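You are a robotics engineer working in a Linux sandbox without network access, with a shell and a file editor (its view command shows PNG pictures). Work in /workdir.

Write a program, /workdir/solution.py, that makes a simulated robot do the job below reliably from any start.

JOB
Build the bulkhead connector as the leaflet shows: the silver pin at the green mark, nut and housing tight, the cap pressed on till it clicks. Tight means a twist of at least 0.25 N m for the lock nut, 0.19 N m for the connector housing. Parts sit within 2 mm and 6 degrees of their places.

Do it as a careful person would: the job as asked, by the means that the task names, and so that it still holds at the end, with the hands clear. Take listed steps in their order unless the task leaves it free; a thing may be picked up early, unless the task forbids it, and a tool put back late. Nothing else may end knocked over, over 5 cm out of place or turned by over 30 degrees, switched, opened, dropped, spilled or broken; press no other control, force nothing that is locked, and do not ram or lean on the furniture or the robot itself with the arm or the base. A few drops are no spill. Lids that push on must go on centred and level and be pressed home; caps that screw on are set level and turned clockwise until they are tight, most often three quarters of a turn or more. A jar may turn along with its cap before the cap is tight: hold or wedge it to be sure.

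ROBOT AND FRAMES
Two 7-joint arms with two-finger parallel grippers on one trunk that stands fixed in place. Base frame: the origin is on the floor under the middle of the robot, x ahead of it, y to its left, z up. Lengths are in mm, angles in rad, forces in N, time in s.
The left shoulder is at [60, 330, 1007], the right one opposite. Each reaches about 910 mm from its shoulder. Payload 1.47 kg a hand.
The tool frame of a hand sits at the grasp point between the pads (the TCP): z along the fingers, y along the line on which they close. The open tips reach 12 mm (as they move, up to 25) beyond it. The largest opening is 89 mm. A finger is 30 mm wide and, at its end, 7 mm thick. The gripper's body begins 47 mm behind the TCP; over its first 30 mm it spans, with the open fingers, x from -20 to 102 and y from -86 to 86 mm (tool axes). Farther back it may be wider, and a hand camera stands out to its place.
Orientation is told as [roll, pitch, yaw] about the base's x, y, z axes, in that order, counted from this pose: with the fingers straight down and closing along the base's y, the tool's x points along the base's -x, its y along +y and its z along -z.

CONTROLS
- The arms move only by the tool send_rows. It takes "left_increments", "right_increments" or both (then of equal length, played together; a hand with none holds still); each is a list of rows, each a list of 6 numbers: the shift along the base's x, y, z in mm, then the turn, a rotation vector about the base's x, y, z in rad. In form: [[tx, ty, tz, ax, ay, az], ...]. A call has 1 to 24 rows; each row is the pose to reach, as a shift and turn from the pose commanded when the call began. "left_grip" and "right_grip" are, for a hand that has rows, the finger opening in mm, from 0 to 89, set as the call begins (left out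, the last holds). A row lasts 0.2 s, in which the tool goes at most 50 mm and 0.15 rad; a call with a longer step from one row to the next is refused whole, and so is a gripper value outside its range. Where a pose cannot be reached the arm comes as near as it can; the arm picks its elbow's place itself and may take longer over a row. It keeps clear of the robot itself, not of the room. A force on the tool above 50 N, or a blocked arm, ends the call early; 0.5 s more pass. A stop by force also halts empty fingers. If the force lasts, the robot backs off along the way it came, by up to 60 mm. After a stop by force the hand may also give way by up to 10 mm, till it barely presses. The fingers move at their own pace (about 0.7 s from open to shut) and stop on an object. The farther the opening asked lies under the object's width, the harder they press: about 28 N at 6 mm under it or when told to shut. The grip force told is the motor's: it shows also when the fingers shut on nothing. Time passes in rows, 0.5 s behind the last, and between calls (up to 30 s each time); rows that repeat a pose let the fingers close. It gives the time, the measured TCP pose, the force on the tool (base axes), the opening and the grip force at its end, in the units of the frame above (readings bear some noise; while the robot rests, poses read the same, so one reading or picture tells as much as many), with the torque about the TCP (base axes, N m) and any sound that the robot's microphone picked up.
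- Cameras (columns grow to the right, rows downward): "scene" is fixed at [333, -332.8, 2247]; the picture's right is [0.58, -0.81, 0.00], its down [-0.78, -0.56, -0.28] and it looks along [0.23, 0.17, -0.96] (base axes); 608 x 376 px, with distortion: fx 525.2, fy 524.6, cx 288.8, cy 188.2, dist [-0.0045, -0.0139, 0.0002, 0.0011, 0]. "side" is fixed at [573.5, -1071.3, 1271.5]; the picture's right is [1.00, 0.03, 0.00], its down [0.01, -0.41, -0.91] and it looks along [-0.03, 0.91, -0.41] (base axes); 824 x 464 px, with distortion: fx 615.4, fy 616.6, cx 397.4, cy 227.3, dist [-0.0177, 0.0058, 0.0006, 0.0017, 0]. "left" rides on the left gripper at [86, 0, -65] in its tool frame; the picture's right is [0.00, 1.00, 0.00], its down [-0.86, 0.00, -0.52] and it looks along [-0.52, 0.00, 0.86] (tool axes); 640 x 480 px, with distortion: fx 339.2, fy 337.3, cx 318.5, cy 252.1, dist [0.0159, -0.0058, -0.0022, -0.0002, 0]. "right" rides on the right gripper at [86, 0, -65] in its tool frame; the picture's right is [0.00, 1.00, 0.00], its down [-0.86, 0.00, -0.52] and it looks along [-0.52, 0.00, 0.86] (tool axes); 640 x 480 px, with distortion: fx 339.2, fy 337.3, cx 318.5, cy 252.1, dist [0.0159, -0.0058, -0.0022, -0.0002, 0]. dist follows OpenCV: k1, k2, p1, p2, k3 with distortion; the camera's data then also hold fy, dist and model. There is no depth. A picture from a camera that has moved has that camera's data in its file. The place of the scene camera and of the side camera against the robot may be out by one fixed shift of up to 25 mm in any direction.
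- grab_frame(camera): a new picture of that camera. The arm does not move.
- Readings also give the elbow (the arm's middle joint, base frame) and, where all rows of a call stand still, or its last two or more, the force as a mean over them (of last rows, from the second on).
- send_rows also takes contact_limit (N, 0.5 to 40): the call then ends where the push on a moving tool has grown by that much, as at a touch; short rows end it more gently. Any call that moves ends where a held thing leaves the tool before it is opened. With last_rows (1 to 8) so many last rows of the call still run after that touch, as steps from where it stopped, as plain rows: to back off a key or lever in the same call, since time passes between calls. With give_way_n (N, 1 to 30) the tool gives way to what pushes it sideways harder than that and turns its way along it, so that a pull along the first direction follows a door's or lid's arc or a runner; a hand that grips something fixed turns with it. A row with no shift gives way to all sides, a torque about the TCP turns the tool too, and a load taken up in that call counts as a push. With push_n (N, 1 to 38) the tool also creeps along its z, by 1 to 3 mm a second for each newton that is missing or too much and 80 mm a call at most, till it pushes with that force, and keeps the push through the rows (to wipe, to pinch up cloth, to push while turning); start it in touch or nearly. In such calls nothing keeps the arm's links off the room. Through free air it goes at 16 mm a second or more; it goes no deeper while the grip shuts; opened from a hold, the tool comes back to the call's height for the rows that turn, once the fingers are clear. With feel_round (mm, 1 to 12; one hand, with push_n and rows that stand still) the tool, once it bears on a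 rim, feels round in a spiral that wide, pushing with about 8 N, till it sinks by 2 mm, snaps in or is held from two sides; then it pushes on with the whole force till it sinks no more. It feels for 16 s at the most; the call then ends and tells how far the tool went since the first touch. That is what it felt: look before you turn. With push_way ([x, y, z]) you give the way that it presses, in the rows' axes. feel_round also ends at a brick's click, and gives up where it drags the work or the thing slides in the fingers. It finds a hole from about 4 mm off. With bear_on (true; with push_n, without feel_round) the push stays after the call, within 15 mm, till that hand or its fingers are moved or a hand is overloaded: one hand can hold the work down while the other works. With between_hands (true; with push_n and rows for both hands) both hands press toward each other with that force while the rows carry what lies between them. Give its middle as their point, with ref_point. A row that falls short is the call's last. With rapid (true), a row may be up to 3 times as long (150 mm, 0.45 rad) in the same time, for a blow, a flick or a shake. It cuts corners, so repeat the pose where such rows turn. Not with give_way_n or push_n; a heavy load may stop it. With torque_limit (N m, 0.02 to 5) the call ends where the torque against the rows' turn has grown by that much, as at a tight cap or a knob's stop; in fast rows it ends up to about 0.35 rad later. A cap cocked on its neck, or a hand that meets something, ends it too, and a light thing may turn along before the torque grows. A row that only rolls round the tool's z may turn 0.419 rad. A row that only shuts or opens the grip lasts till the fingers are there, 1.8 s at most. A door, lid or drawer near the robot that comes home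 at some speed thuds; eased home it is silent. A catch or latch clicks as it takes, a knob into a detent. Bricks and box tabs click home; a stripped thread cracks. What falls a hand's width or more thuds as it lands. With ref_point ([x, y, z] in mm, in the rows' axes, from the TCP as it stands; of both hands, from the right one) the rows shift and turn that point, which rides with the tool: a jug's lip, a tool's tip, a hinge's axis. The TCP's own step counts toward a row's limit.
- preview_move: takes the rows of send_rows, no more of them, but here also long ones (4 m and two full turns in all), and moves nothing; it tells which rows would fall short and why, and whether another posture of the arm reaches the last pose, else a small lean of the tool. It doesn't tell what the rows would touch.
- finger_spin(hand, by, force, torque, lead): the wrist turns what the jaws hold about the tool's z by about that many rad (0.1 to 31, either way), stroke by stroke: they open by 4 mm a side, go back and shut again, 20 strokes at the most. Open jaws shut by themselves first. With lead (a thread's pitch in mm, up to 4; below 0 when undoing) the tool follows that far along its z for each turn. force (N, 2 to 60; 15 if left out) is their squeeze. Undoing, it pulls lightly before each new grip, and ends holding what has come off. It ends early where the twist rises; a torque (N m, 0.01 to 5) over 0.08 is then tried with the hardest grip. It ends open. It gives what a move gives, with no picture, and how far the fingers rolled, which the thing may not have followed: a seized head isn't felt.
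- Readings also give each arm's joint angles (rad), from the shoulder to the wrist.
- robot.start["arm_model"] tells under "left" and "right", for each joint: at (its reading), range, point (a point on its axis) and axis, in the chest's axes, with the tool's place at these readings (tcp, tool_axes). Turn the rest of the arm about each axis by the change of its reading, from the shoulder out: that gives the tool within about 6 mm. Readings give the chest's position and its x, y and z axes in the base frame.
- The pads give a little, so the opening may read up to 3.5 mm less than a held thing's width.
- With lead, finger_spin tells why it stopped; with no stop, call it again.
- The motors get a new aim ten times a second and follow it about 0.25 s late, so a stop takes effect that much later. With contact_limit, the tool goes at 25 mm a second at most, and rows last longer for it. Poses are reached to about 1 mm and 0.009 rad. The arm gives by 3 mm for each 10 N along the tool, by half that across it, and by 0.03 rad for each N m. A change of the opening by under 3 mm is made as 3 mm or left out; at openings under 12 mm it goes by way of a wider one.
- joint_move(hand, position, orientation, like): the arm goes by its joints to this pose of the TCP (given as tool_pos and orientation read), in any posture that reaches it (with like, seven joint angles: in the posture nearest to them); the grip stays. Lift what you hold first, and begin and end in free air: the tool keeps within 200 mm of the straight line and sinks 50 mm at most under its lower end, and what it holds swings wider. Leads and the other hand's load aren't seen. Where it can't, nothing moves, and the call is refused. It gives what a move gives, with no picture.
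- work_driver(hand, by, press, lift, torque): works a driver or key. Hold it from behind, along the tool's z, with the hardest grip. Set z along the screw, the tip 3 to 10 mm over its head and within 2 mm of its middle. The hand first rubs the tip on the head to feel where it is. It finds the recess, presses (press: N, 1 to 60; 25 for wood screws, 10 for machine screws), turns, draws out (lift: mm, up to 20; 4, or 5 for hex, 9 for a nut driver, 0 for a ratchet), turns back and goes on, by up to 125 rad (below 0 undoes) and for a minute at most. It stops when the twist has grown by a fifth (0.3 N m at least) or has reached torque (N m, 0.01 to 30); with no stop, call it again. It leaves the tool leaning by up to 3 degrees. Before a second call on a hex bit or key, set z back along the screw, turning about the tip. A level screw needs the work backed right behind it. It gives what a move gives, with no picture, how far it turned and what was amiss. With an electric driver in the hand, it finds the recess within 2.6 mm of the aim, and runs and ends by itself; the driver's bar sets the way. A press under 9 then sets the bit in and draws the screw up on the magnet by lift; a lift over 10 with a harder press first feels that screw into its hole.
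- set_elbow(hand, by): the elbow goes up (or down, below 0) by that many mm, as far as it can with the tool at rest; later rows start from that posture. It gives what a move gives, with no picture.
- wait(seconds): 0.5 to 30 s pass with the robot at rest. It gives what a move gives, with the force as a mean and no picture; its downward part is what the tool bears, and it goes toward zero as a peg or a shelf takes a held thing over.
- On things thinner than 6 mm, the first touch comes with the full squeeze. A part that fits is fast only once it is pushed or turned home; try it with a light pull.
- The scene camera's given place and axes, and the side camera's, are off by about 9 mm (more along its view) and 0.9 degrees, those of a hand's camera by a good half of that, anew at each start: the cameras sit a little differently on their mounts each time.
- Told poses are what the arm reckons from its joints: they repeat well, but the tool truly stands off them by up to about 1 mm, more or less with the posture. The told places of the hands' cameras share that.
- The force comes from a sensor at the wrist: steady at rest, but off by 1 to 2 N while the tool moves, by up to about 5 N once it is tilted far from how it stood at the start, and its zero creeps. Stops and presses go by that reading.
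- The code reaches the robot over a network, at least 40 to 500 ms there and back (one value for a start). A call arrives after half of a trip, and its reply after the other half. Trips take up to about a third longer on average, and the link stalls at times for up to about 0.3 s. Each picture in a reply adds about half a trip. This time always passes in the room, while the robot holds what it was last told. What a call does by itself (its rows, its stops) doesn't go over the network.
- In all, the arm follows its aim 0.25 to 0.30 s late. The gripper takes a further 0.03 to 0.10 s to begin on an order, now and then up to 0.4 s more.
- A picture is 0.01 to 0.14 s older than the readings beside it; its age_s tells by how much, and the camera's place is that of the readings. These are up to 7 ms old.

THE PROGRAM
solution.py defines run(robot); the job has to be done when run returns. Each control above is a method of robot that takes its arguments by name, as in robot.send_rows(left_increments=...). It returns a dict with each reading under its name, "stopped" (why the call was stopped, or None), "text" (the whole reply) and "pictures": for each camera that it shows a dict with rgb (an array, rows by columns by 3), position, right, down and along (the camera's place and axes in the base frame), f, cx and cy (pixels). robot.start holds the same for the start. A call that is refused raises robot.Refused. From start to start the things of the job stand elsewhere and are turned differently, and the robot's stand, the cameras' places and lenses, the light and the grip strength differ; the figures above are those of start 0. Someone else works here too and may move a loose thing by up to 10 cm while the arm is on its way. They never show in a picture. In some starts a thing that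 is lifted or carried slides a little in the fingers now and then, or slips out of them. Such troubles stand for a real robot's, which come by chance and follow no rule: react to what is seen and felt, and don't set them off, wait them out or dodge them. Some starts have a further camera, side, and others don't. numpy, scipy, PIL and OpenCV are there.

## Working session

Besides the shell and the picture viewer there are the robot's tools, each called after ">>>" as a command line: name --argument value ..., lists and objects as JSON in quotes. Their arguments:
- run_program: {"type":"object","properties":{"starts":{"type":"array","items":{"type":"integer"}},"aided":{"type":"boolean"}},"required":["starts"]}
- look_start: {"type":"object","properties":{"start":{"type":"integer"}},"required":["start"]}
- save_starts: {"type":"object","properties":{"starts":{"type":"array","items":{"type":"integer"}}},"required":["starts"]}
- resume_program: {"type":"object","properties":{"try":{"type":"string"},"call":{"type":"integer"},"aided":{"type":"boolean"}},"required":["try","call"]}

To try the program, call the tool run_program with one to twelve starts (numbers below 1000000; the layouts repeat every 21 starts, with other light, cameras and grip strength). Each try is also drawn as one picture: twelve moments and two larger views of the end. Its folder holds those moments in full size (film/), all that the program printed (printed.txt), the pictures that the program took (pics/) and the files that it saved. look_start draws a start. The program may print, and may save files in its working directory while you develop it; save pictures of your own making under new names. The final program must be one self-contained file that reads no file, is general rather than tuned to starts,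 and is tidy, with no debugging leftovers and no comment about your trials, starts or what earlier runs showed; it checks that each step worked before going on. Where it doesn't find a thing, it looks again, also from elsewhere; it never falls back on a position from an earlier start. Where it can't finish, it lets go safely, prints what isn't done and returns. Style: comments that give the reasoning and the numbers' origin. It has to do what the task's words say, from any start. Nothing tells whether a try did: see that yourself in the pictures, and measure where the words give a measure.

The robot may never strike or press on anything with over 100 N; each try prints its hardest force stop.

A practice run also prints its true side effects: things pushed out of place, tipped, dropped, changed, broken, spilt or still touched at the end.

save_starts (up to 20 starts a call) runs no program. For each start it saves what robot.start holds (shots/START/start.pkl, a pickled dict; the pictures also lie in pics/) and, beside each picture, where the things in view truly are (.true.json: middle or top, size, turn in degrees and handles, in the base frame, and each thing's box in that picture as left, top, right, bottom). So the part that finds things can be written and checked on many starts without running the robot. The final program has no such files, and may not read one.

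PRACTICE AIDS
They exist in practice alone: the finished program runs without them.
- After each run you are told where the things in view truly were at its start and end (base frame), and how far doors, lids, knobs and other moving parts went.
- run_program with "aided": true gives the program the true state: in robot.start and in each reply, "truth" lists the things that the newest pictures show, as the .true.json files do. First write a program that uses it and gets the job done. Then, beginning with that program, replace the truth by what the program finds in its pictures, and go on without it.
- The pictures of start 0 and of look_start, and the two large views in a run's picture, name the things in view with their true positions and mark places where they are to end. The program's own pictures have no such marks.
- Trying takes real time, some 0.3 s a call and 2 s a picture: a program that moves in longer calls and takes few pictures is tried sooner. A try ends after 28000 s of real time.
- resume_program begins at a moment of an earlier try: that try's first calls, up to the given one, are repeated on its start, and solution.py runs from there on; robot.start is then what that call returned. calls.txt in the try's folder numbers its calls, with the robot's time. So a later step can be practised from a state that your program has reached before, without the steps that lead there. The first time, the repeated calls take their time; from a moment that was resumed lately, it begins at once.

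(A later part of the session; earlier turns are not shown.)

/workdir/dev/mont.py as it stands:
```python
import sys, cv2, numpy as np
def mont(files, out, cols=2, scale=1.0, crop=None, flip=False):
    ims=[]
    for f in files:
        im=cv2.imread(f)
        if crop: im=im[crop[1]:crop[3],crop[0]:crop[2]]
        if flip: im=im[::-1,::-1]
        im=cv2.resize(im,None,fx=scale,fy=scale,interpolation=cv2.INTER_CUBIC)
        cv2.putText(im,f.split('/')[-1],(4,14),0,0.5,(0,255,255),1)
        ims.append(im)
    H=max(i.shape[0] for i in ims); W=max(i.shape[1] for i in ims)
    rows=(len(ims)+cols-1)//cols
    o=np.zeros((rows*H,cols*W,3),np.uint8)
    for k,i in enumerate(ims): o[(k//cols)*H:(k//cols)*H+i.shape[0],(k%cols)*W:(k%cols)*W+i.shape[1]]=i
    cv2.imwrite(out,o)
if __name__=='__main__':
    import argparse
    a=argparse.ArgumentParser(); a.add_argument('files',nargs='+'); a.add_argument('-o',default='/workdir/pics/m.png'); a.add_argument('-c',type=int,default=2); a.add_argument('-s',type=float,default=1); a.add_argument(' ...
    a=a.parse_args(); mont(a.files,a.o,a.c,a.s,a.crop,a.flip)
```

View /workdir/pics/m.png

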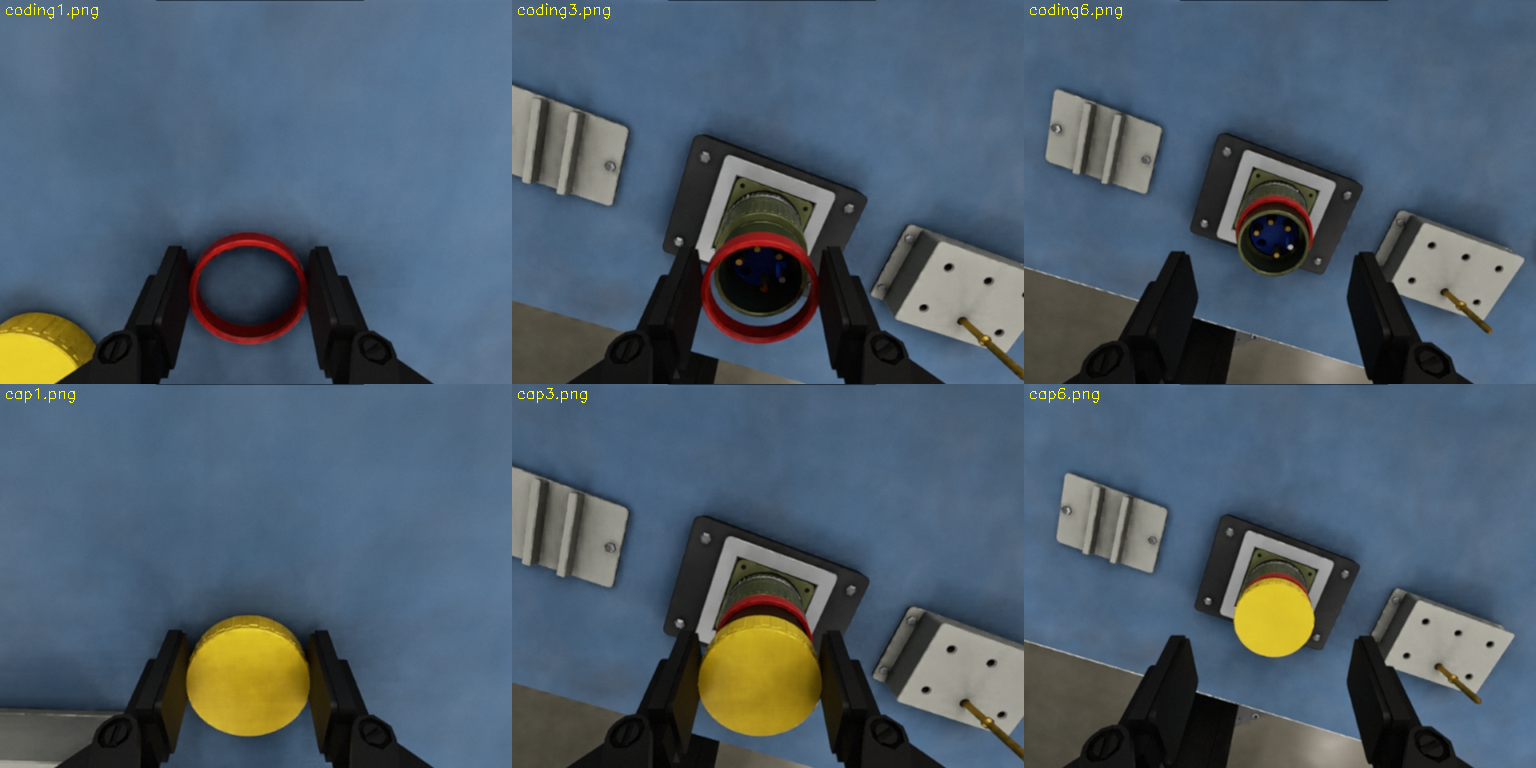

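```bash
cd /workdir; python dev/mont.py $(for s in 1 2 3 4 5 6 7 8 9 10 11 12 13 14 15 16 17 18 19 20; do echo shots/$s/pics/*left.png; done) -c 5 -s 0.6; grep -h "commanded pose" -r runs/018_start0/printed.txt | head -1 | cut -c1-50; python - <<'EOF'
import pickle
r=pickle.load(open('/workdir/runs/018_start0/cap4.pkl','rb'))
print(r.keys()); print(r['text'][:600]); print({k:v for k,v in r['pictures']['right'].items() if k!='rgb'}); print(r['state']['text']); print(r['state'].keys())
s=pickle.load(open('/workdir/shots/3/start.pkl','rb')); print(s.keys()); print(s['arm_model']['left'])
EOF
```

```text
dict_keys(['stopped', 'text', 'taken', 'truth', 'pictures', 'state'])
taken
{'position': array([732.5,  24. , 938.5]), 'right': array([ 0.3404, -0.9403, -0.0012]), 'down': array([-0.9025, -0.3271,  0.2799]), 'along': array([-0.2635, -0.0943, -0.96  ]), 'f': 339.2, 'cx': 318.5, 'cy': 252.1, 'fy': 337.3, 'dist': array([ 0.0159, -0.0058, -0.0022, -0.0002,  0.    ]), 'model': 'radial', 'age_s': 0.045}
time: 802.8
left_tool_pos: [560.0, 329.5, 950.0]
left_orientation: [0.005, 0.0, -3.138]
left_ft_force: [0.0, 0.0, 0.4]
left_moment: [0.02, 0.0, -0.04]
left_grip_width: 55.2
left_grip_force: 0.0
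left_joint angles: [0.037, 0.115, -0.04, 1.951, 0.012, 1.073, -0.005]
left_elbow: [146.1, 329.0, 1291.9]
right_tool_pos: [669.2, 2.3, 854.3]
right_orientation: [-0.002, 0.26, -2.796]
right_ft_force: [-0.8, -0.1, 1.7]
right_moment: [-0.04, -0.07, 0.0]
right_grip_width: 54.7
right_grip_force: 16.7
right_joint angles: [0.44, 0.703, 0.093, 1.449, -0.147, 0.738, 0.251]
right_elbow: [266.2, -228.0, 1197.1]
right joints allow a turn about the tool's z of: [3.316, -3.665]
chest position: [0.1, 0.0, 1007.0]
chest axes: [[1.0, 0.0, 0.0], [0.0, 1.0, 0.0], [0.0, 0.0, 1.0]]
stops so far: 1, the hardest at 68 N
stopped in row 11 (right hand): the force on the tool changed by as much as was asked; the commanded pose now lies on the row's line, as far along as the tool got
dict_keys(['stopped', 'text', 'time', 'left_tool_pos', 'left_orientation', 'left_ft_force', 'left_moment', 'left_grip_width', 'left_grip_force', 'left_joint angles', 'left_elbow', 'right_tool_pos', 'right_orientation', 'right_ft_force', 'right_moment', 'right_grip_width', 'right_grip_force', 'right_joint angles', 'right_elbow', "right joints allow a turn about the tool's z of", 'chest position', 'chest axes', 'stops so far', 'stopped in row 11 (right hand)', 'truth'])
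dict_keys(['stopped', 'text', 'time', 'left_tool_pos', 'left_orientation', 'left_ft_force', 'left_moment', 'left_grip_width', 'left_grip_force', 'left_joint angles', 'left_elbow', 'right_tool_pos', 'right_orientation', 'right_ft_force', 'right_moment', 'right_grip_width', 'right_grip_force', 'right_joint angles', 'right_elbow', 'chest position', 'chest axes', 'pictures', 'arm_model'])
{'at': [0.91071, -0.15621, -0.39305, 2.00311, -0.06231, 1.28299, -2.60159], 'range': [[-3.05433, 3.05433], [-2.02458, 2.05949], [-3.05433, 3.05433], [-0.05236, 3.15905], [-3.05433, 3.05433], [-1.65806, 3.10669], [-3.05433, 3.05433]], 'point': [[60.0, 330.0, 0.0], [60.0, 330.0, 0.0], [32.0, 366.0, 289.4], [77.3, 340.5, 297.0], [380.4, 164.6, 274.1], [380.4, 164.6, 274.1], [445.6, 125.5, 177.2]], 'axis': [[0.0, 0.0, -1.0], [0.79, 0.6132, 0.0], [0.0954, -0.1229, -0.9878], [0.4977, 0.8653, -0.0596], [-0.8228, 0.4928, 0.2833], [0.5138, 0.8579, 0.0001], [-0.0006, 0.0002, 1.0]], 'slides': [False, False, False, False, False, False, False], 'tcp': [445.7, 125.5, 27.4], 'tool_axes': [[-1.0, -0.0004, -0.0006], [-0.0004, 1.0, -0.0002], [0.0006, -0.0002, -1.0]]}
```

View /workdir/pics/m.png

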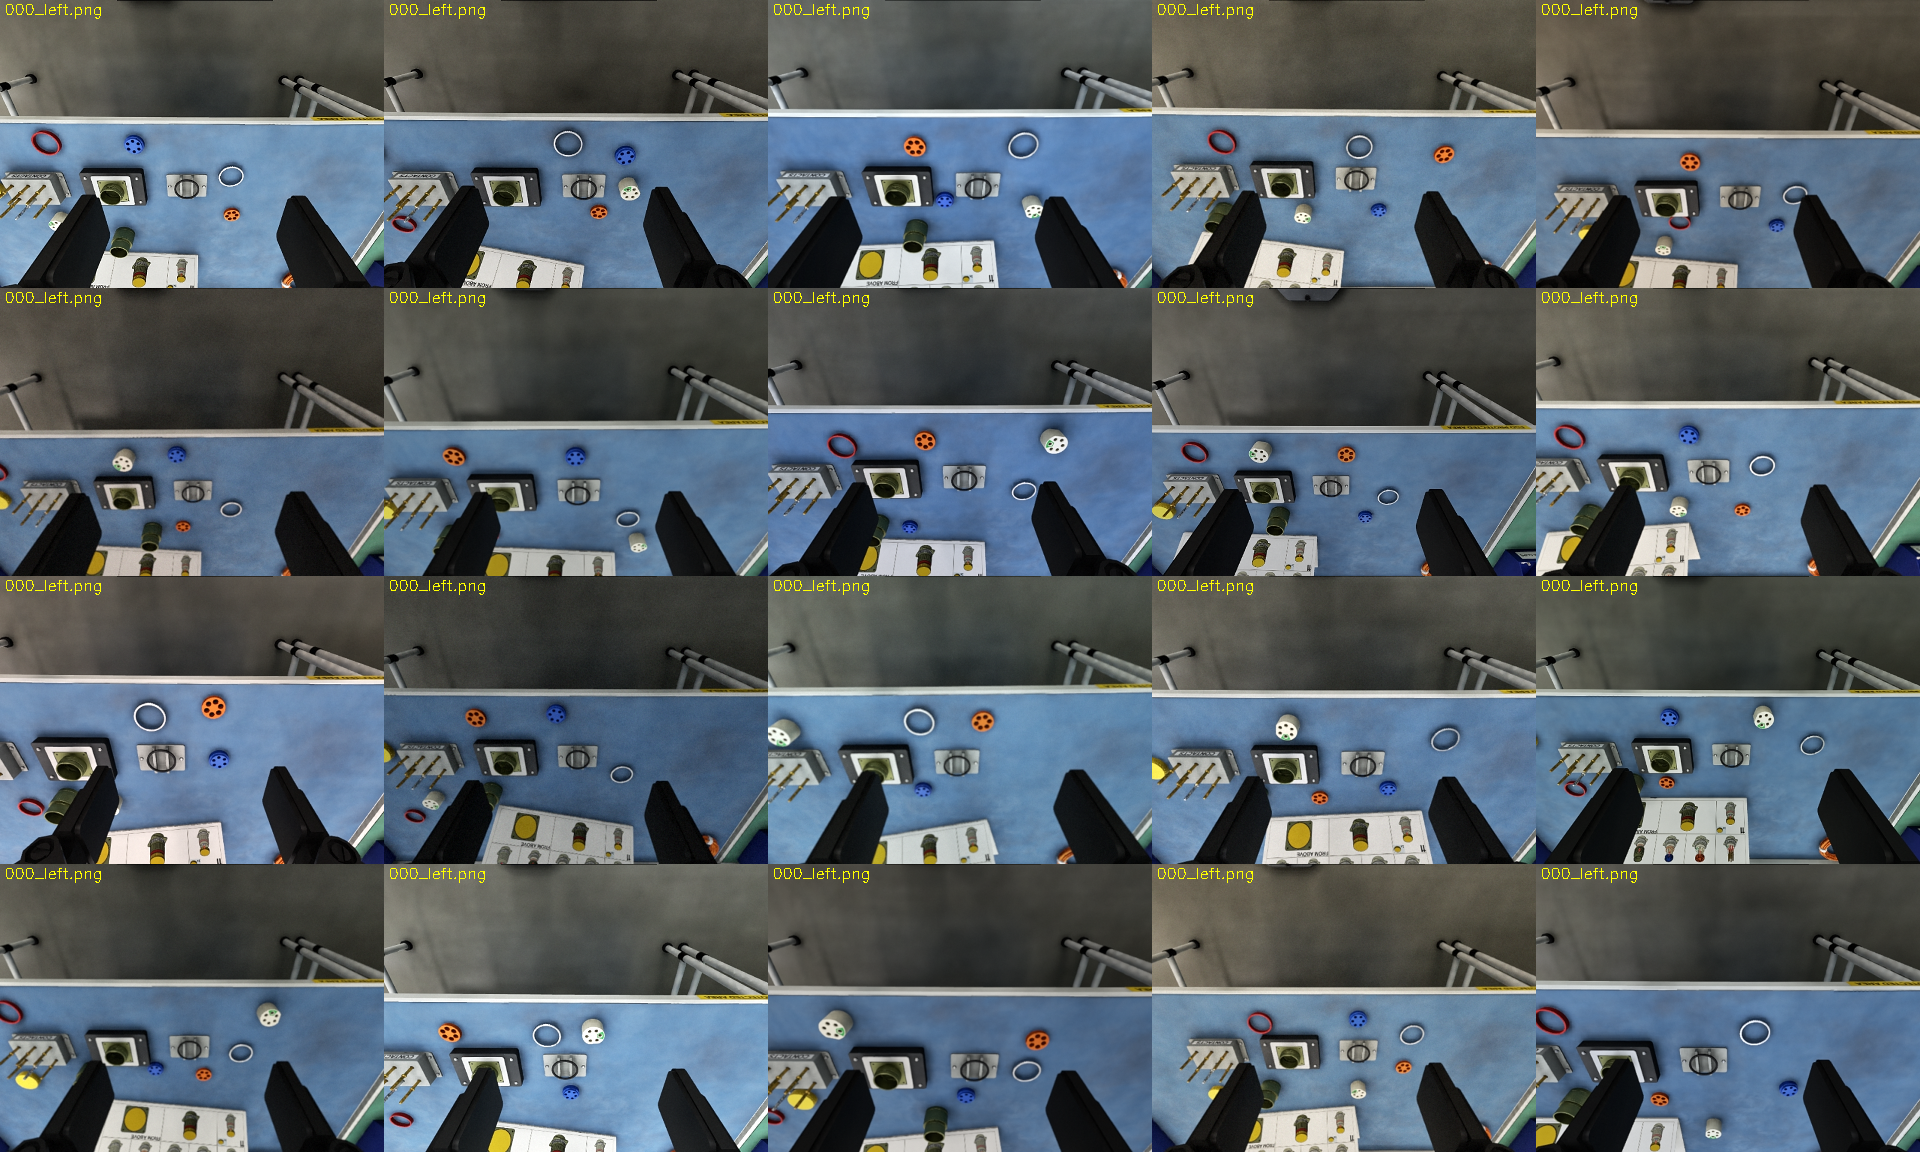

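```bash
mkdir -p /workdir/src; cd /workdir; cat > dev/collect1.py <<'EOF'
import numpy as np, cv2, pickle
from scipy.spatial.transform import Rotation
UP=np.array([0,0,1.])
SHOULDER={'left':np.array([60,330,1007.]),'right':np.array([60,-330,1007.])}
def rot(v): return Rotation.from_rotvec(v).as_matrix()
def rotvec(R): return Rotation.from_matrix(R).as_rotvec()
def flat(a): return np.array([np.cos(np.radians(a)),np.sin(np.radians(a)),0.])
def hand_axes(heading,lean):
    h,l=flat(heading),np.radians(lean)
    x,z=np.cos(l)*h+np.sin(l)*UP,np.sin(l)*h-np.cos(l)*UP
    return np.column_stack([x,np.cross(z,x),z])
class Arm:
    def __init__(s,robot,side):
        s.robot,s.side=robot,side; s.read(robot.start); s.aim=(s.p,s.R)
    def read(s,r):
        s.reply=r; s.p=np.array(r[s.side+'_tool_pos']); s.R=Rotation.from_euler('xyz',r[s.side+'_orientation']).as_matrix()@np.diag([-1.,1,-1]); s.w=r[s.side+'_grip_width']
    def radial(s,p):
        d=np.array(p)[:2]-SHOULDER[s.side][:2]; return np.degrees(np.arctan2(d[1],d[0]))
    def spare(s,p,R):
        q=p-246*R[:,2]-SHOULDER[s.side]; a=q@R[:,2]
        return 649-np.hypot(a,np.sqrt(q@q-a*a)-76)
    def send(s,poses,grip=None,**kw):
        for i in range(0,len(poses),24):
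            part=poses[i:i+24]
            rows=[[*map(float,p-s.aim[0]),*map(float,rotvec(R@s.aim[1].T))] for p,R in part]
            if grip is not None: kw[s.side+'_grip']=float(grip)
            s.read(s.robot.send_rows(**{s.side+'_increments':rows},**kw)); s.aim=part[-1]
            e=np.linalg.norm(s.p-s.aim[0])
            if s.reply['stopped'] or e>5:
                print('OFF',s.side,e,s.aim[0],s.reply['text'].split('chest axes')[1][60:]); s.read(s.robot.wait(seconds=.5)); s.aim=(s.p,s.R); return
    def move(s,p,R,grip=None):
        p0,R0=s.aim; w=rotvec(R@R0.T); n=int(max(np.linalg.norm(p-p0)/28,np.linalg.norm(w)/.09))+2
        ts=(1-np.cos(np.pi*np.arange(1,n+1)/n))/2
        s.send([(p0+t*(p-p0),rot(t*w)@R0) for t in ts]+[(p,R)],grip)
    def view_pose(s,target,dist,head,lean):
        R=hand_axes(head,lean); return np.array(target,float)-R@(np.array([-.517,0,.856])*dist+[86,0,-65]),R
    def pic(s,name):
        r=s.robot.grab_frame(camera=s.side); r=dict(r); r['state']={k:v for k,v in s.reply.items() if k not in('pictures','arm_model')}
        pickle.dump(r,open(name+'.pkl','wb')); return r
def run(robot):
    A={h:Arm(robot,h) for h in SHOULDER}
    T={}
    def note(r):
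        for t in r.get('truth',[]): T[t['name']]=t
    note(robot.start)
    park={'left':np.array([480,400,1000.]),'right':np.array([480,-400,1000.])}
    for h,a in A.items():
        a.move(park[h],hand_axes(-80,0)); a.move(park[h],hand_axes(0,20)); print(a.reply[h+'_joint angles'])
    for h,ys in (('left',(350,100)),('right',(-400,-150))):
        a=A[h]
        for k,y in enumerate(ys):
            a.move(*a.view_pose([670,y,740],390,0,33)); note(a.pic('survey_%s%d'%(h,k)))
        a.move(park[h],hand_axes(0,20))
    S=np.array(T['connector shell']['centre']); S[2]=763
    for h,a in A.items():
        for k,(dist,dh,lean) in enumerate(((230,0,30),(190,65,22),(200,0,8),(190,-65,22),(190,0,45))):
            p,R=a.view_pose(S,dist,a.radial(S)+dh,lean)
            while a.spare(p,R)<15: lean+=3; dh*=.9; p,R=a.view_pose(S,dist,a.radial(S)+dh,lean)
            a.move(p,R); a.pic('cal_%s%d'%(h,k)); print(h,k,p.round(),dh,lean,a.spare(p,R).round())
        for n in ('flange gasket','lock nut','lower insert','seal disc','upper insert','connector housing','coding ring','dust cap','earth pin'):
            c=np.array(T[n]['centre']); c[2]=T[n]['foot_top_z'][1]
            if (c[1]>0)!=(h=='left'): continue
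            lean=22; dist=max(150,900-c[2]+35)
            p,R=a.view_pose(c,dist,a.radial(c),lean)
            while a.spare(p,R)<20: lean+=3; p,R=a.view_pose(c,dist,a.radial(c),lean)
            a.move(np.r_[a.p[:2],max(a.p[2],900)],a.aim[1]); a.move(np.r_[p[:2],max(p[2],900)],R); a.move(p,R); a.pic('near_'+n.replace(' ','_')); print(n,p.round(),lean)
        a.move(np.r_[a.p[:2],920],a.aim[1]); a.move(park[h],hand_axes(0,20))
EOF
sed -i 's/dist=max(150,900-c\[2\]+35)/dist=max(150,945-c[2])/' dev/collect1.py; cp dev/collect1.py solution.py
```

```text
(no output)
```

>>> run_program --starts '[1,2,5]' --aided true

```text
start 1: the program ran to its end; ended at 141 s after 84 calls; force stops 0; side effects: none; picture: runs/019_start1/film.png
truly, at the start (base frame, mm): flange gasket middle [665.0, 170.0, 756.0], turned -90.0 degrees; lower insert middle [779.0, -163.0, 755.0], turned -126.0 degrees; earth pin middle [685.0, -185.0, 787.0], turned -90.0 degrees; contact pin middle [685.0, -221.0, 785.0], turned -90.0 degrees; contact pin middle [645.0, -149.0, 785.0], turned -90.0 degrees; contact pin middle [645.0, -185.0, 785.0], turned -90.0 degrees; contact pin middle [645.0, -221.0, 785.0], turned -90.0 degrees; contact pin middle [685.0, -149.0, 785.0], turned -90.0 degrees; seal disc middle [760.0, 288.0, 744.0], turned 100.0 degrees; upper insert middle [550.0, 60.0, 747.0], turned -60.0 degrees; coding ring middle [548.0, -124.0, 745.0], turned -133.0 degrees; lock nut middle [633.0, 273.0, 745.0], turned -5.0 degrees; connector housing middle [844.0, -8.0, 770.0], turned -170.0 degrees; dust cap middle [676.0, -301.0, 747.0], turned -96.0 degrees; connector shell middle [665.0, 0.0, 763.0], turned -90.0 degrees
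truly, at the end (base frame, mm): flange gasket middle [665.0, 170.0, 756.0], turned -90.0 degrees; lower insert middle [779.0, -163.0, 755.0], turned -126.0 degrees; earth pin middle [685.0, -185.0, 787.0], turned -90.0 degrees; contact pin middle [685.0, -221.0, 785.0], turned -90.0 degrees; contact pin middle [645.0, -149.0, 785.0], turned -90.0 degrees; contact pin middle [645.0, -185.0, 785.0], turned -90.0 degrees; contact pin middle [645.0, -221.0, 785.0], turned -90.0 degrees; contact pin middle [685.0, -149.0, 785.0], turned -90.0 degrees; seal disc middle [760.0, 288.0, 744.0], turned 100.0 degrees; upper insert middle [550.0, 60.0, 747.0], turned -60.0 degrees; coding ring middle [548.0, -124.0, 745.0], turned -133.0 degrees; lock nut middle [633.0, 273.0, 745.0], turned -5.0 degrees; connector housing middle [844.0, -8.0, 770.0], turned -170.0 degrees; dust cap middle [676.0, -301.0, 747.0], turned -96.0 degrees
[0.014, -0.415, -0.188, 2.463, -0.028, 0.745, -0.157]
OFF right 67.62588261900915 [ 480. -400. 1000.] , 1.0]]
OFF right 67.4572073352521 [ 479.92784952 -399.74293926  999.99684588] 
[2.442, -1.974, -0.48, 2.04, -1.534, 2.704, -3.063]
OFF right 173.44655206970666 [ 619.92841114 -399.74293926 1028.32950509] 
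OFF right 244.3335172728765 [ 619.92880541 -150.72820733 1028.32950509] 
OFF right 67.52629743871418 [ 479.92824378 -399.742545    999.99684588] 
left 0 [632.  18. 894.] 0 30 182.0
left 1 [645. -15. 858.] 65 22 72.0
left 2 [667.  -1. 871.] 0 8 59.0
left 3 [667.  25. 858.] -65 22 72.0
left 4 [612.  29. 841.] 0 45 245.0
flange gasket [640. 177. 850.] 22
lock nut [609. 275. 850.] 22
seal disc [736. 289. 850.] 22
upper insert [528.  72. 850.] 22
OFF right 329.69930019669846 [611.58672526 -56.13715545 906.39598849] 
right 0 [632. -18. 894.] 0 30 182.0
right 1 [667. -25. 858.] 65 22 72.0
right 2 [667.   1. 871.] 0 8 59.0
right 3 [645.  15. 858.] -65 22 72.0
right 4 [612. -29. 841.] 0 45 245.0
lower insert [ 752. -169.  850.] 22
OFF right 12.319962909178773 [809.56576333 -22.14263292 900.        ] 
OFF right 17.364784641941274 [809.56576333 -22.14263292 852.01184268] 
connector housing [810. -22. 852.] 28
OFF right 12.405240827972644 [807.9 -27.  900. ] 
coding ring [ 525. -134.  850.] 22
dust cap [ 651. -302.  850.] 22
earth pin [ 654. -192.  886.] 22

start 2: the program ran to its end; ended at 149 s after 74 calls; force stops 0; side effects: none; picture: runs/019_start2/film.png
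truly, at the start (base frame, mm): flange gasket middle [665.0, 170.0, 756.0], turned -90.0 degrees; lower insert middle [661.0, 269.0, 755.0], turned -149.0 degrees; earth pin middle [685.0, -185.0, 787.0], turned -90.0 degrees; contact pin middle [685.0, -221.0, 785.0], turned -90.0 degrees; contact pin middle [645.0, -149.0, 785.0], turned -90.0 degrees; contact pin middle [645.0, -185.0, 785.0], turned -90.0 degrees; contact pin middle [645.0, -221.0, 785.0], turned -90.0 degrees; contact pin middle [685.0, -149.0, 785.0], turned -90.0 degrees; seal disc middle [747.0, 210.0, 744.0], turned 74.0 degrees; upper insert middle [579.0, 253.0, 747.0], turned -136.0 degrees; coding ring middle [798.0, -296.0, 745.0], turned 86.0 degrees; lock nut middle [552.0, 137.0, 745.0], turned 102.0 degrees; connector housing middle [780.0, -156.0, 770.0], turned 58.0 degrees; dust cap middle [569.0, -272.0, 747.0], turned 55.0 degrees; connector shell middle [665.0, 0.0, 763.0], turned -90.0 degrees
truly, at the end (base frame, mm): flange gasket middle [665.0, 170.0, 756.0], turned -90.0 degrees; lower insert middle [661.0, 269.0, 755.0], turned -149.0 degrees; earth pin middle [685.0, -185.0, 787.0], turned -90.0 degrees; contact pin middle [685.0, -221.0, 785.0], turned -90.0 degrees; contact pin middle [645.0, -149.0, 785.0], turned -90.0 degrees; contact pin middle [645.0, -185.0, 785.0], turned -90.0 degrees; contact pin middle [645.0, -221.0, 785.0], turned -90.0 degrees; contact pin middle [685.0, -149.0, 785.0], turned -90.0 degrees; seal disc middle [747.0, 210.0, 744.0], turned 74.0 degrees; upper insert middle [579.0, 253.0, 747.0], turned -136.0 degrees; coding ring middle [798.0, -296.0, 745.0], turned 86.0 degrees; lock nut middle [552.0, 137.0, 745.0], turned 102.0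 degrees; connector housing middle [780.0, -156.0, 770.0], turned 58.0 degrees; dust cap middle [569.0, -272.0, 747.0], turned 55.0 degrees
[0.023, -0.419, -0.197, 2.463, -0.026, 0.745, -0.157]
[-0.077, -0.408, -0.106, 2.461, 0.031, 0.747, -0.202]
left 0 [632.  18. 894.] 0 30 182.0
left 1 [645. -15. 858.] 65 22 72.0
left 2 [667.  -1. 871.] 0 8 59.0
left 3 [667.  25. 858.] -65 22 72.0
left 4 [612.  29. 841.] 0 45 245.0
flange gasket [640. 177. 850.] 22
lock nut [529. 146. 850.] 22
lower insert [633. 272. 850.] 22
seal disc [723. 214. 850.] 22
upper insert [554. 257. 850.] 22
right 0 [632. -18. 894.] 0 30 182.0
right 1 [667. -25. 858.] 65 22 72.0
right 2 [667.   1. 871.] 0 8 59.0
right 3 [645.  15. 858.] -65 22 72.0
right 4 [612. -29. 841.] 0 45 245.0
connector housing [ 749. -163.  856.] 22
coding ring [ 774. -297.  850.] 22
dust cap [ 544. -275.  850.] 22
earth pin [ 654. -192.  886.] 22

start 5: the program ran to its end; ended at 141 s after 91 calls; force stops 0; side effects: none; picture: runs/019_start5/film.png
truly, at the start (base frame, mm): flange gasket middle [665.0, 270.0, 756.0], turned -90.0 degrees; lower insert middle [835.0, 65.0, 755.0], turned 175.0 degrees; earth pin middle [685.0, -85.0, 787.0], turned -90.0 degrees; contact pin middle [685.0, -121.0, 785.0], turned -90.0 degrees; contact pin middle [645.0, -49.0, 785.0], turned -90.0 degrees; contact pin middle [645.0, -85.0, 785.0], turned -90.0 degrees; contact pin middle [645.0, -121.0, 785.0], turned -90.0 degrees; contact pin middle [685.0, -49.0, 785.0], turned -90.0 degrees; seal disc middle [561.0, 158.0, 744.0], turned -150.0 degrees; upper insert middle [766.0, 373.0, 747.0], turned -109.0 degrees; coding ring middle [750.0, 116.0, 745.0], turned 75.0 degrees; lock nut middle [655.0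, 401.0, 745.0], turned -131.0 degrees; connector housing middle [779.0, -28.0, 770.0], turned -64.0 degrees; dust cap middle [794.0, -125.0, 747.0], turned 71.0 degrees; connector shell middle [665.0, 100.0, 763.0], turned -90.0 degrees
truly, at the end (base frame, mm): flange gasket middle [665.0, 270.0, 756.0], turned -90.0 degrees; lower insert middle [835.0, 65.0, 755.0], turned 175.0 degrees; earth pin middle [685.0, -85.0, 787.0], turned -90.0 degrees; contact pin middle [685.0, -121.0, 785.0], turned -90.0 degrees; contact pin middle [645.0, -49.0, 785.0], turned -90.0 degrees; contact pin middle [645.0, -85.0, 785.0], turned -90.0 degrees; contact pin middle [645.0, -121.0, 785.0], turned -90.0 degrees; contact pin middle [685.0, -49.0, 785.0], turned -90.0 degrees; seal disc middle [561.0, 158.0, 744.0], turned -150.0 degrees; upper insert middle [766.0, 373.0, 747.0], turned -109.0 degrees; coding ring middle [750.0, 116.0, 745.0], turned 75.0 degrees; lock nut middle [655.0, 401.0, 745.0], turned -131.0 degrees; connector housing middle [779.0, -28.0, 770.0], turned -64.0 degrees; dust cap middle [794.0, -125.0, 747.0], turned 71.0 degrees; connector shell middle [665.0, 100.0, 763.0], turned -90.0 degrees
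[0.002, -0.412, -0.178, 2.457, -0.021, 0.749, -0.161]
OFF right 102.00710759550044 [ 480. -400. 1000.] 
OFF right 101.8849350983746 [ 480. -400. 1000.] 
[2.557, -1.923, -0.457, 1.977, -1.538, 2.714, -3.056]
OFF right 182.76391751544813 [ 619.95009571 -399.60573507 1028.39653012] 
OFF right 214.0193393552847 [ 619.95009571 -150.5913974  1028.39653012] 
OFF right 102.10915727788571 [ 480. -400. 1000.] 
left 0 [630. 113. 894.] 0 30 224.0
left 1 [647.  82. 858.] 65 22 113.0
left 2 [667.  99. 871.] 0 8 100.0
left 3 [663. 125. 858.] -65 22 113.0
left 4 [609. 121. 841.] 0 45 287.0
flange gasket [639. 273. 850.] 22
lock nut [631. 398. 850.] 22
OFF left 186.36674403438096 [804.82611239  75.31752286 900.        ] 
OFF left 192.32410505518487 [804.82611239  75.31752286 848.75182395] 
lower insert [805.  75. 849.] 25
seal disc [538. 166. 850.] 22
OFF left 36.73191341573647 [740.96794809 371.47538494 900.        ] 
OFF left 52.53216232499365 [740.96794809 371.47538494 850.09901119] 
upper insert [741. 371. 850.] 22
OFF left 188.08958918101752 [726.65340171 123.24082904 900.        ] 
OFF left 154.87317046422655 [726.65340171 123.24082904 850.04837514] 
coding ring [727. 123. 850.] 22
OFF left 24.245618160814175 [717.8 273.2 920. ] 
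OFF right 377.77890627500943 [614.30561595  32.67841491 908.44654445] 
right 0 [634.  78. 894.] 0 30 129.0
OFF right 24.61041576914055 [669.55711744  75.17772426 858.1116702 ] 
right 1 [670.  75. 858.] 65 22 20.0
OFF right 24.58335523322638 [662.40505626  98.15565982 870.5688834 ] 
right 2 [662.  98. 871.] 0.0 11 25.0
OFF right 24.782134653218773 [643.05577498 112.4644968  858.1116702 ] 
right 3 [643. 112. 858.] -65 22 20.0
right 4 [616.  65. 841.] 0 45 193.0
connector housing [750. -40. 856.] 22
dust cap [ 770. -132.  850.] 22
earth pin [656. -97. 886.] 22
```

```bash
cd /workdir; python - <<'EOF'
import pickle
for s in range(21):
    r=pickle.load(open(f'shots/{s}/start.pkl','rb'))
    print(s,[ (r[h+'_tool_pos'], r[h+'_joint angles'][0], r[h+'_joint angles'][6], round(r['arm_model'][h]['axis'][6][2])) for h in ('left','right')], round(r['pictures']['left']['f']),round(r['pictures']['right']['f']))
EOF
```

```text
0 [([432.2, 165.4, 1018.6], 0.688, -2.67, 1), ([328.3, -627.4, 1022.5], -0.983, 2.272, -1)] 339 339
1 [([425.3, 182.1, 1065.2], 0.679, -2.688, 1), ([434.9, -239.5, 998.7], 1.532, -2.375, -1)] 339 339
2 [([438.7, 148.1, 1031.5], 0.7, -2.651, 1), ([341.1, -615.1, 1017.7], -0.733, 2.361, -1)] 339 339
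3 [([445.6, 125.6, 1034.2], 0.911, -2.602, 1), ([554.1, -220.0, 994.5], -1.023, -2.447, -1)] 339 339
4 [([443.0, 134.4, 1061.2], 0.988, -2.597, 1), ([476.5, -228.7, 993.2], 1.569, -2.545, -1)] 339 339
5 [([404.1, 225.7, 1042.9], 0.644, -2.731, 1), ([445.9, -125.4, 1045.7], 0.747, -2.621, -1)] 339 339
6 [([410.8, 214.2, 1069.6], 0.648, -2.733, 1), ([355.1, -165.4, 1095.3], 1.108, -2.403, -1)] 339 339
7 [([410.1, 214.0, 1021.0], 0.656, -2.719, 1), ([428.1, -175.1, 1073.3], 1.459, -2.435, -1)] 339 339
8 [([436.4, 155.1, 1032.2], 0.696, -2.66, 1), ([411.1, -212.4, 1035.8], 1.384, -2.409, -1)] 339 339
9 [([362.8, 148.0, 1082.0], 1.073, -2.416, 1), ([397.4, -237.6, 1102.3], 1.353, -2.428, -1)] 339 339
10 [([434.9, 159.8, 1048.3], 0.698, -2.663, 1), ([376.6, -267.9, 1072.2], 1.271, -2.429, -1)] 339 339
11 [([481.6, 230.8, 995.5], 1.618, -2.529, 1), ([351.2, -605.1, 1035.1], -0.92, 2.349, -1)] 339 339
12 [([434.1, 161.0, 1070.0], 0.693, -2.665, 1), ([395.1, -241.0, 1048.0], 1.314, -2.419, -1)] 339 339
13 [([443.5, 132.1, 1022.7], 0.822, -2.62, 1), ([314.5, -639.7, 1031.5], -0.12, 2.449, -1)] 339 339
14 [([443.4, 131.9, 1036.2], 0.883, -2.609, 1), ([406.3, -222.1, 1086.7], 1.368, -2.431, -1)] 339 339
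15 [([411.5, 212.6, 1097.5], 0.646, -2.724, 1), ([437.0, -152.6, 1063.3], 1.503, -2.445, -1)] 339 339
16 [([428.4, 174.9, 1063.8], 0.684, -2.681, 1), ([407.1, -220.6, 1075.0], 1.36, -2.431, -1)] 339 339
17 [([420.0, 194.4, 1018.5], 0.67, -2.698, 1), ([414.0, -206.9, 1067.3], 1.391, -2.426, -1)] 339 339
18 [([441.4, 140.0, 994.7], 0.696, -2.644, 1), ([351.3, -605.1, 1009.6], -0.696, 2.396, -1)] 339 339
19 [([402.4, 228.0, 1078.7], 1.459, -2.361, 1), ([471.7, -641.5, 1048.7], -0.419, 2.47, -1)] 339 339
20 [([447.8, 117.3, 996.8], 0.468, -2.642, 1), ([308.9, -644.2, 1026.9], -0.859, 2.248, -1)] 339 339
```

```bash
cd /workdir; python - <<'EOF'
s=open('dev/collect1.py').read()
s=s.replace("a.move(park[h],hand_axes(-80,0)); a.move(park[h],hand_axes(0,20)); print(a.reply[h+'_joint angles'])",
"""R=hand_axes(0,20)
        a.read(robot.joint_move(hand=h,position=list(park[h]),orientation=list(Rotation.from_matrix(R@np.diag([-1.,1,-1])).as_euler('xyz')),like=[0,-.4,0,2.45,0,.75,0])); a.aim=(a.p,a.R); print(a.reply[h+'_joint angles'],a.p,a.reply['time'])""")
s=s.replace("a.pic('cal_%s%d'%(h,k)); print(h,k,p.round(),dh,lean,a.spare(p,R).round())","a.pic('cal_%s%d'%(h,k))").replace("; print(n,p.round(),lean)","")
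open('dev/collect1.py','w').write(s)
EOF
cp dev/collect1.py solution.py
```

```text
(no output)
```

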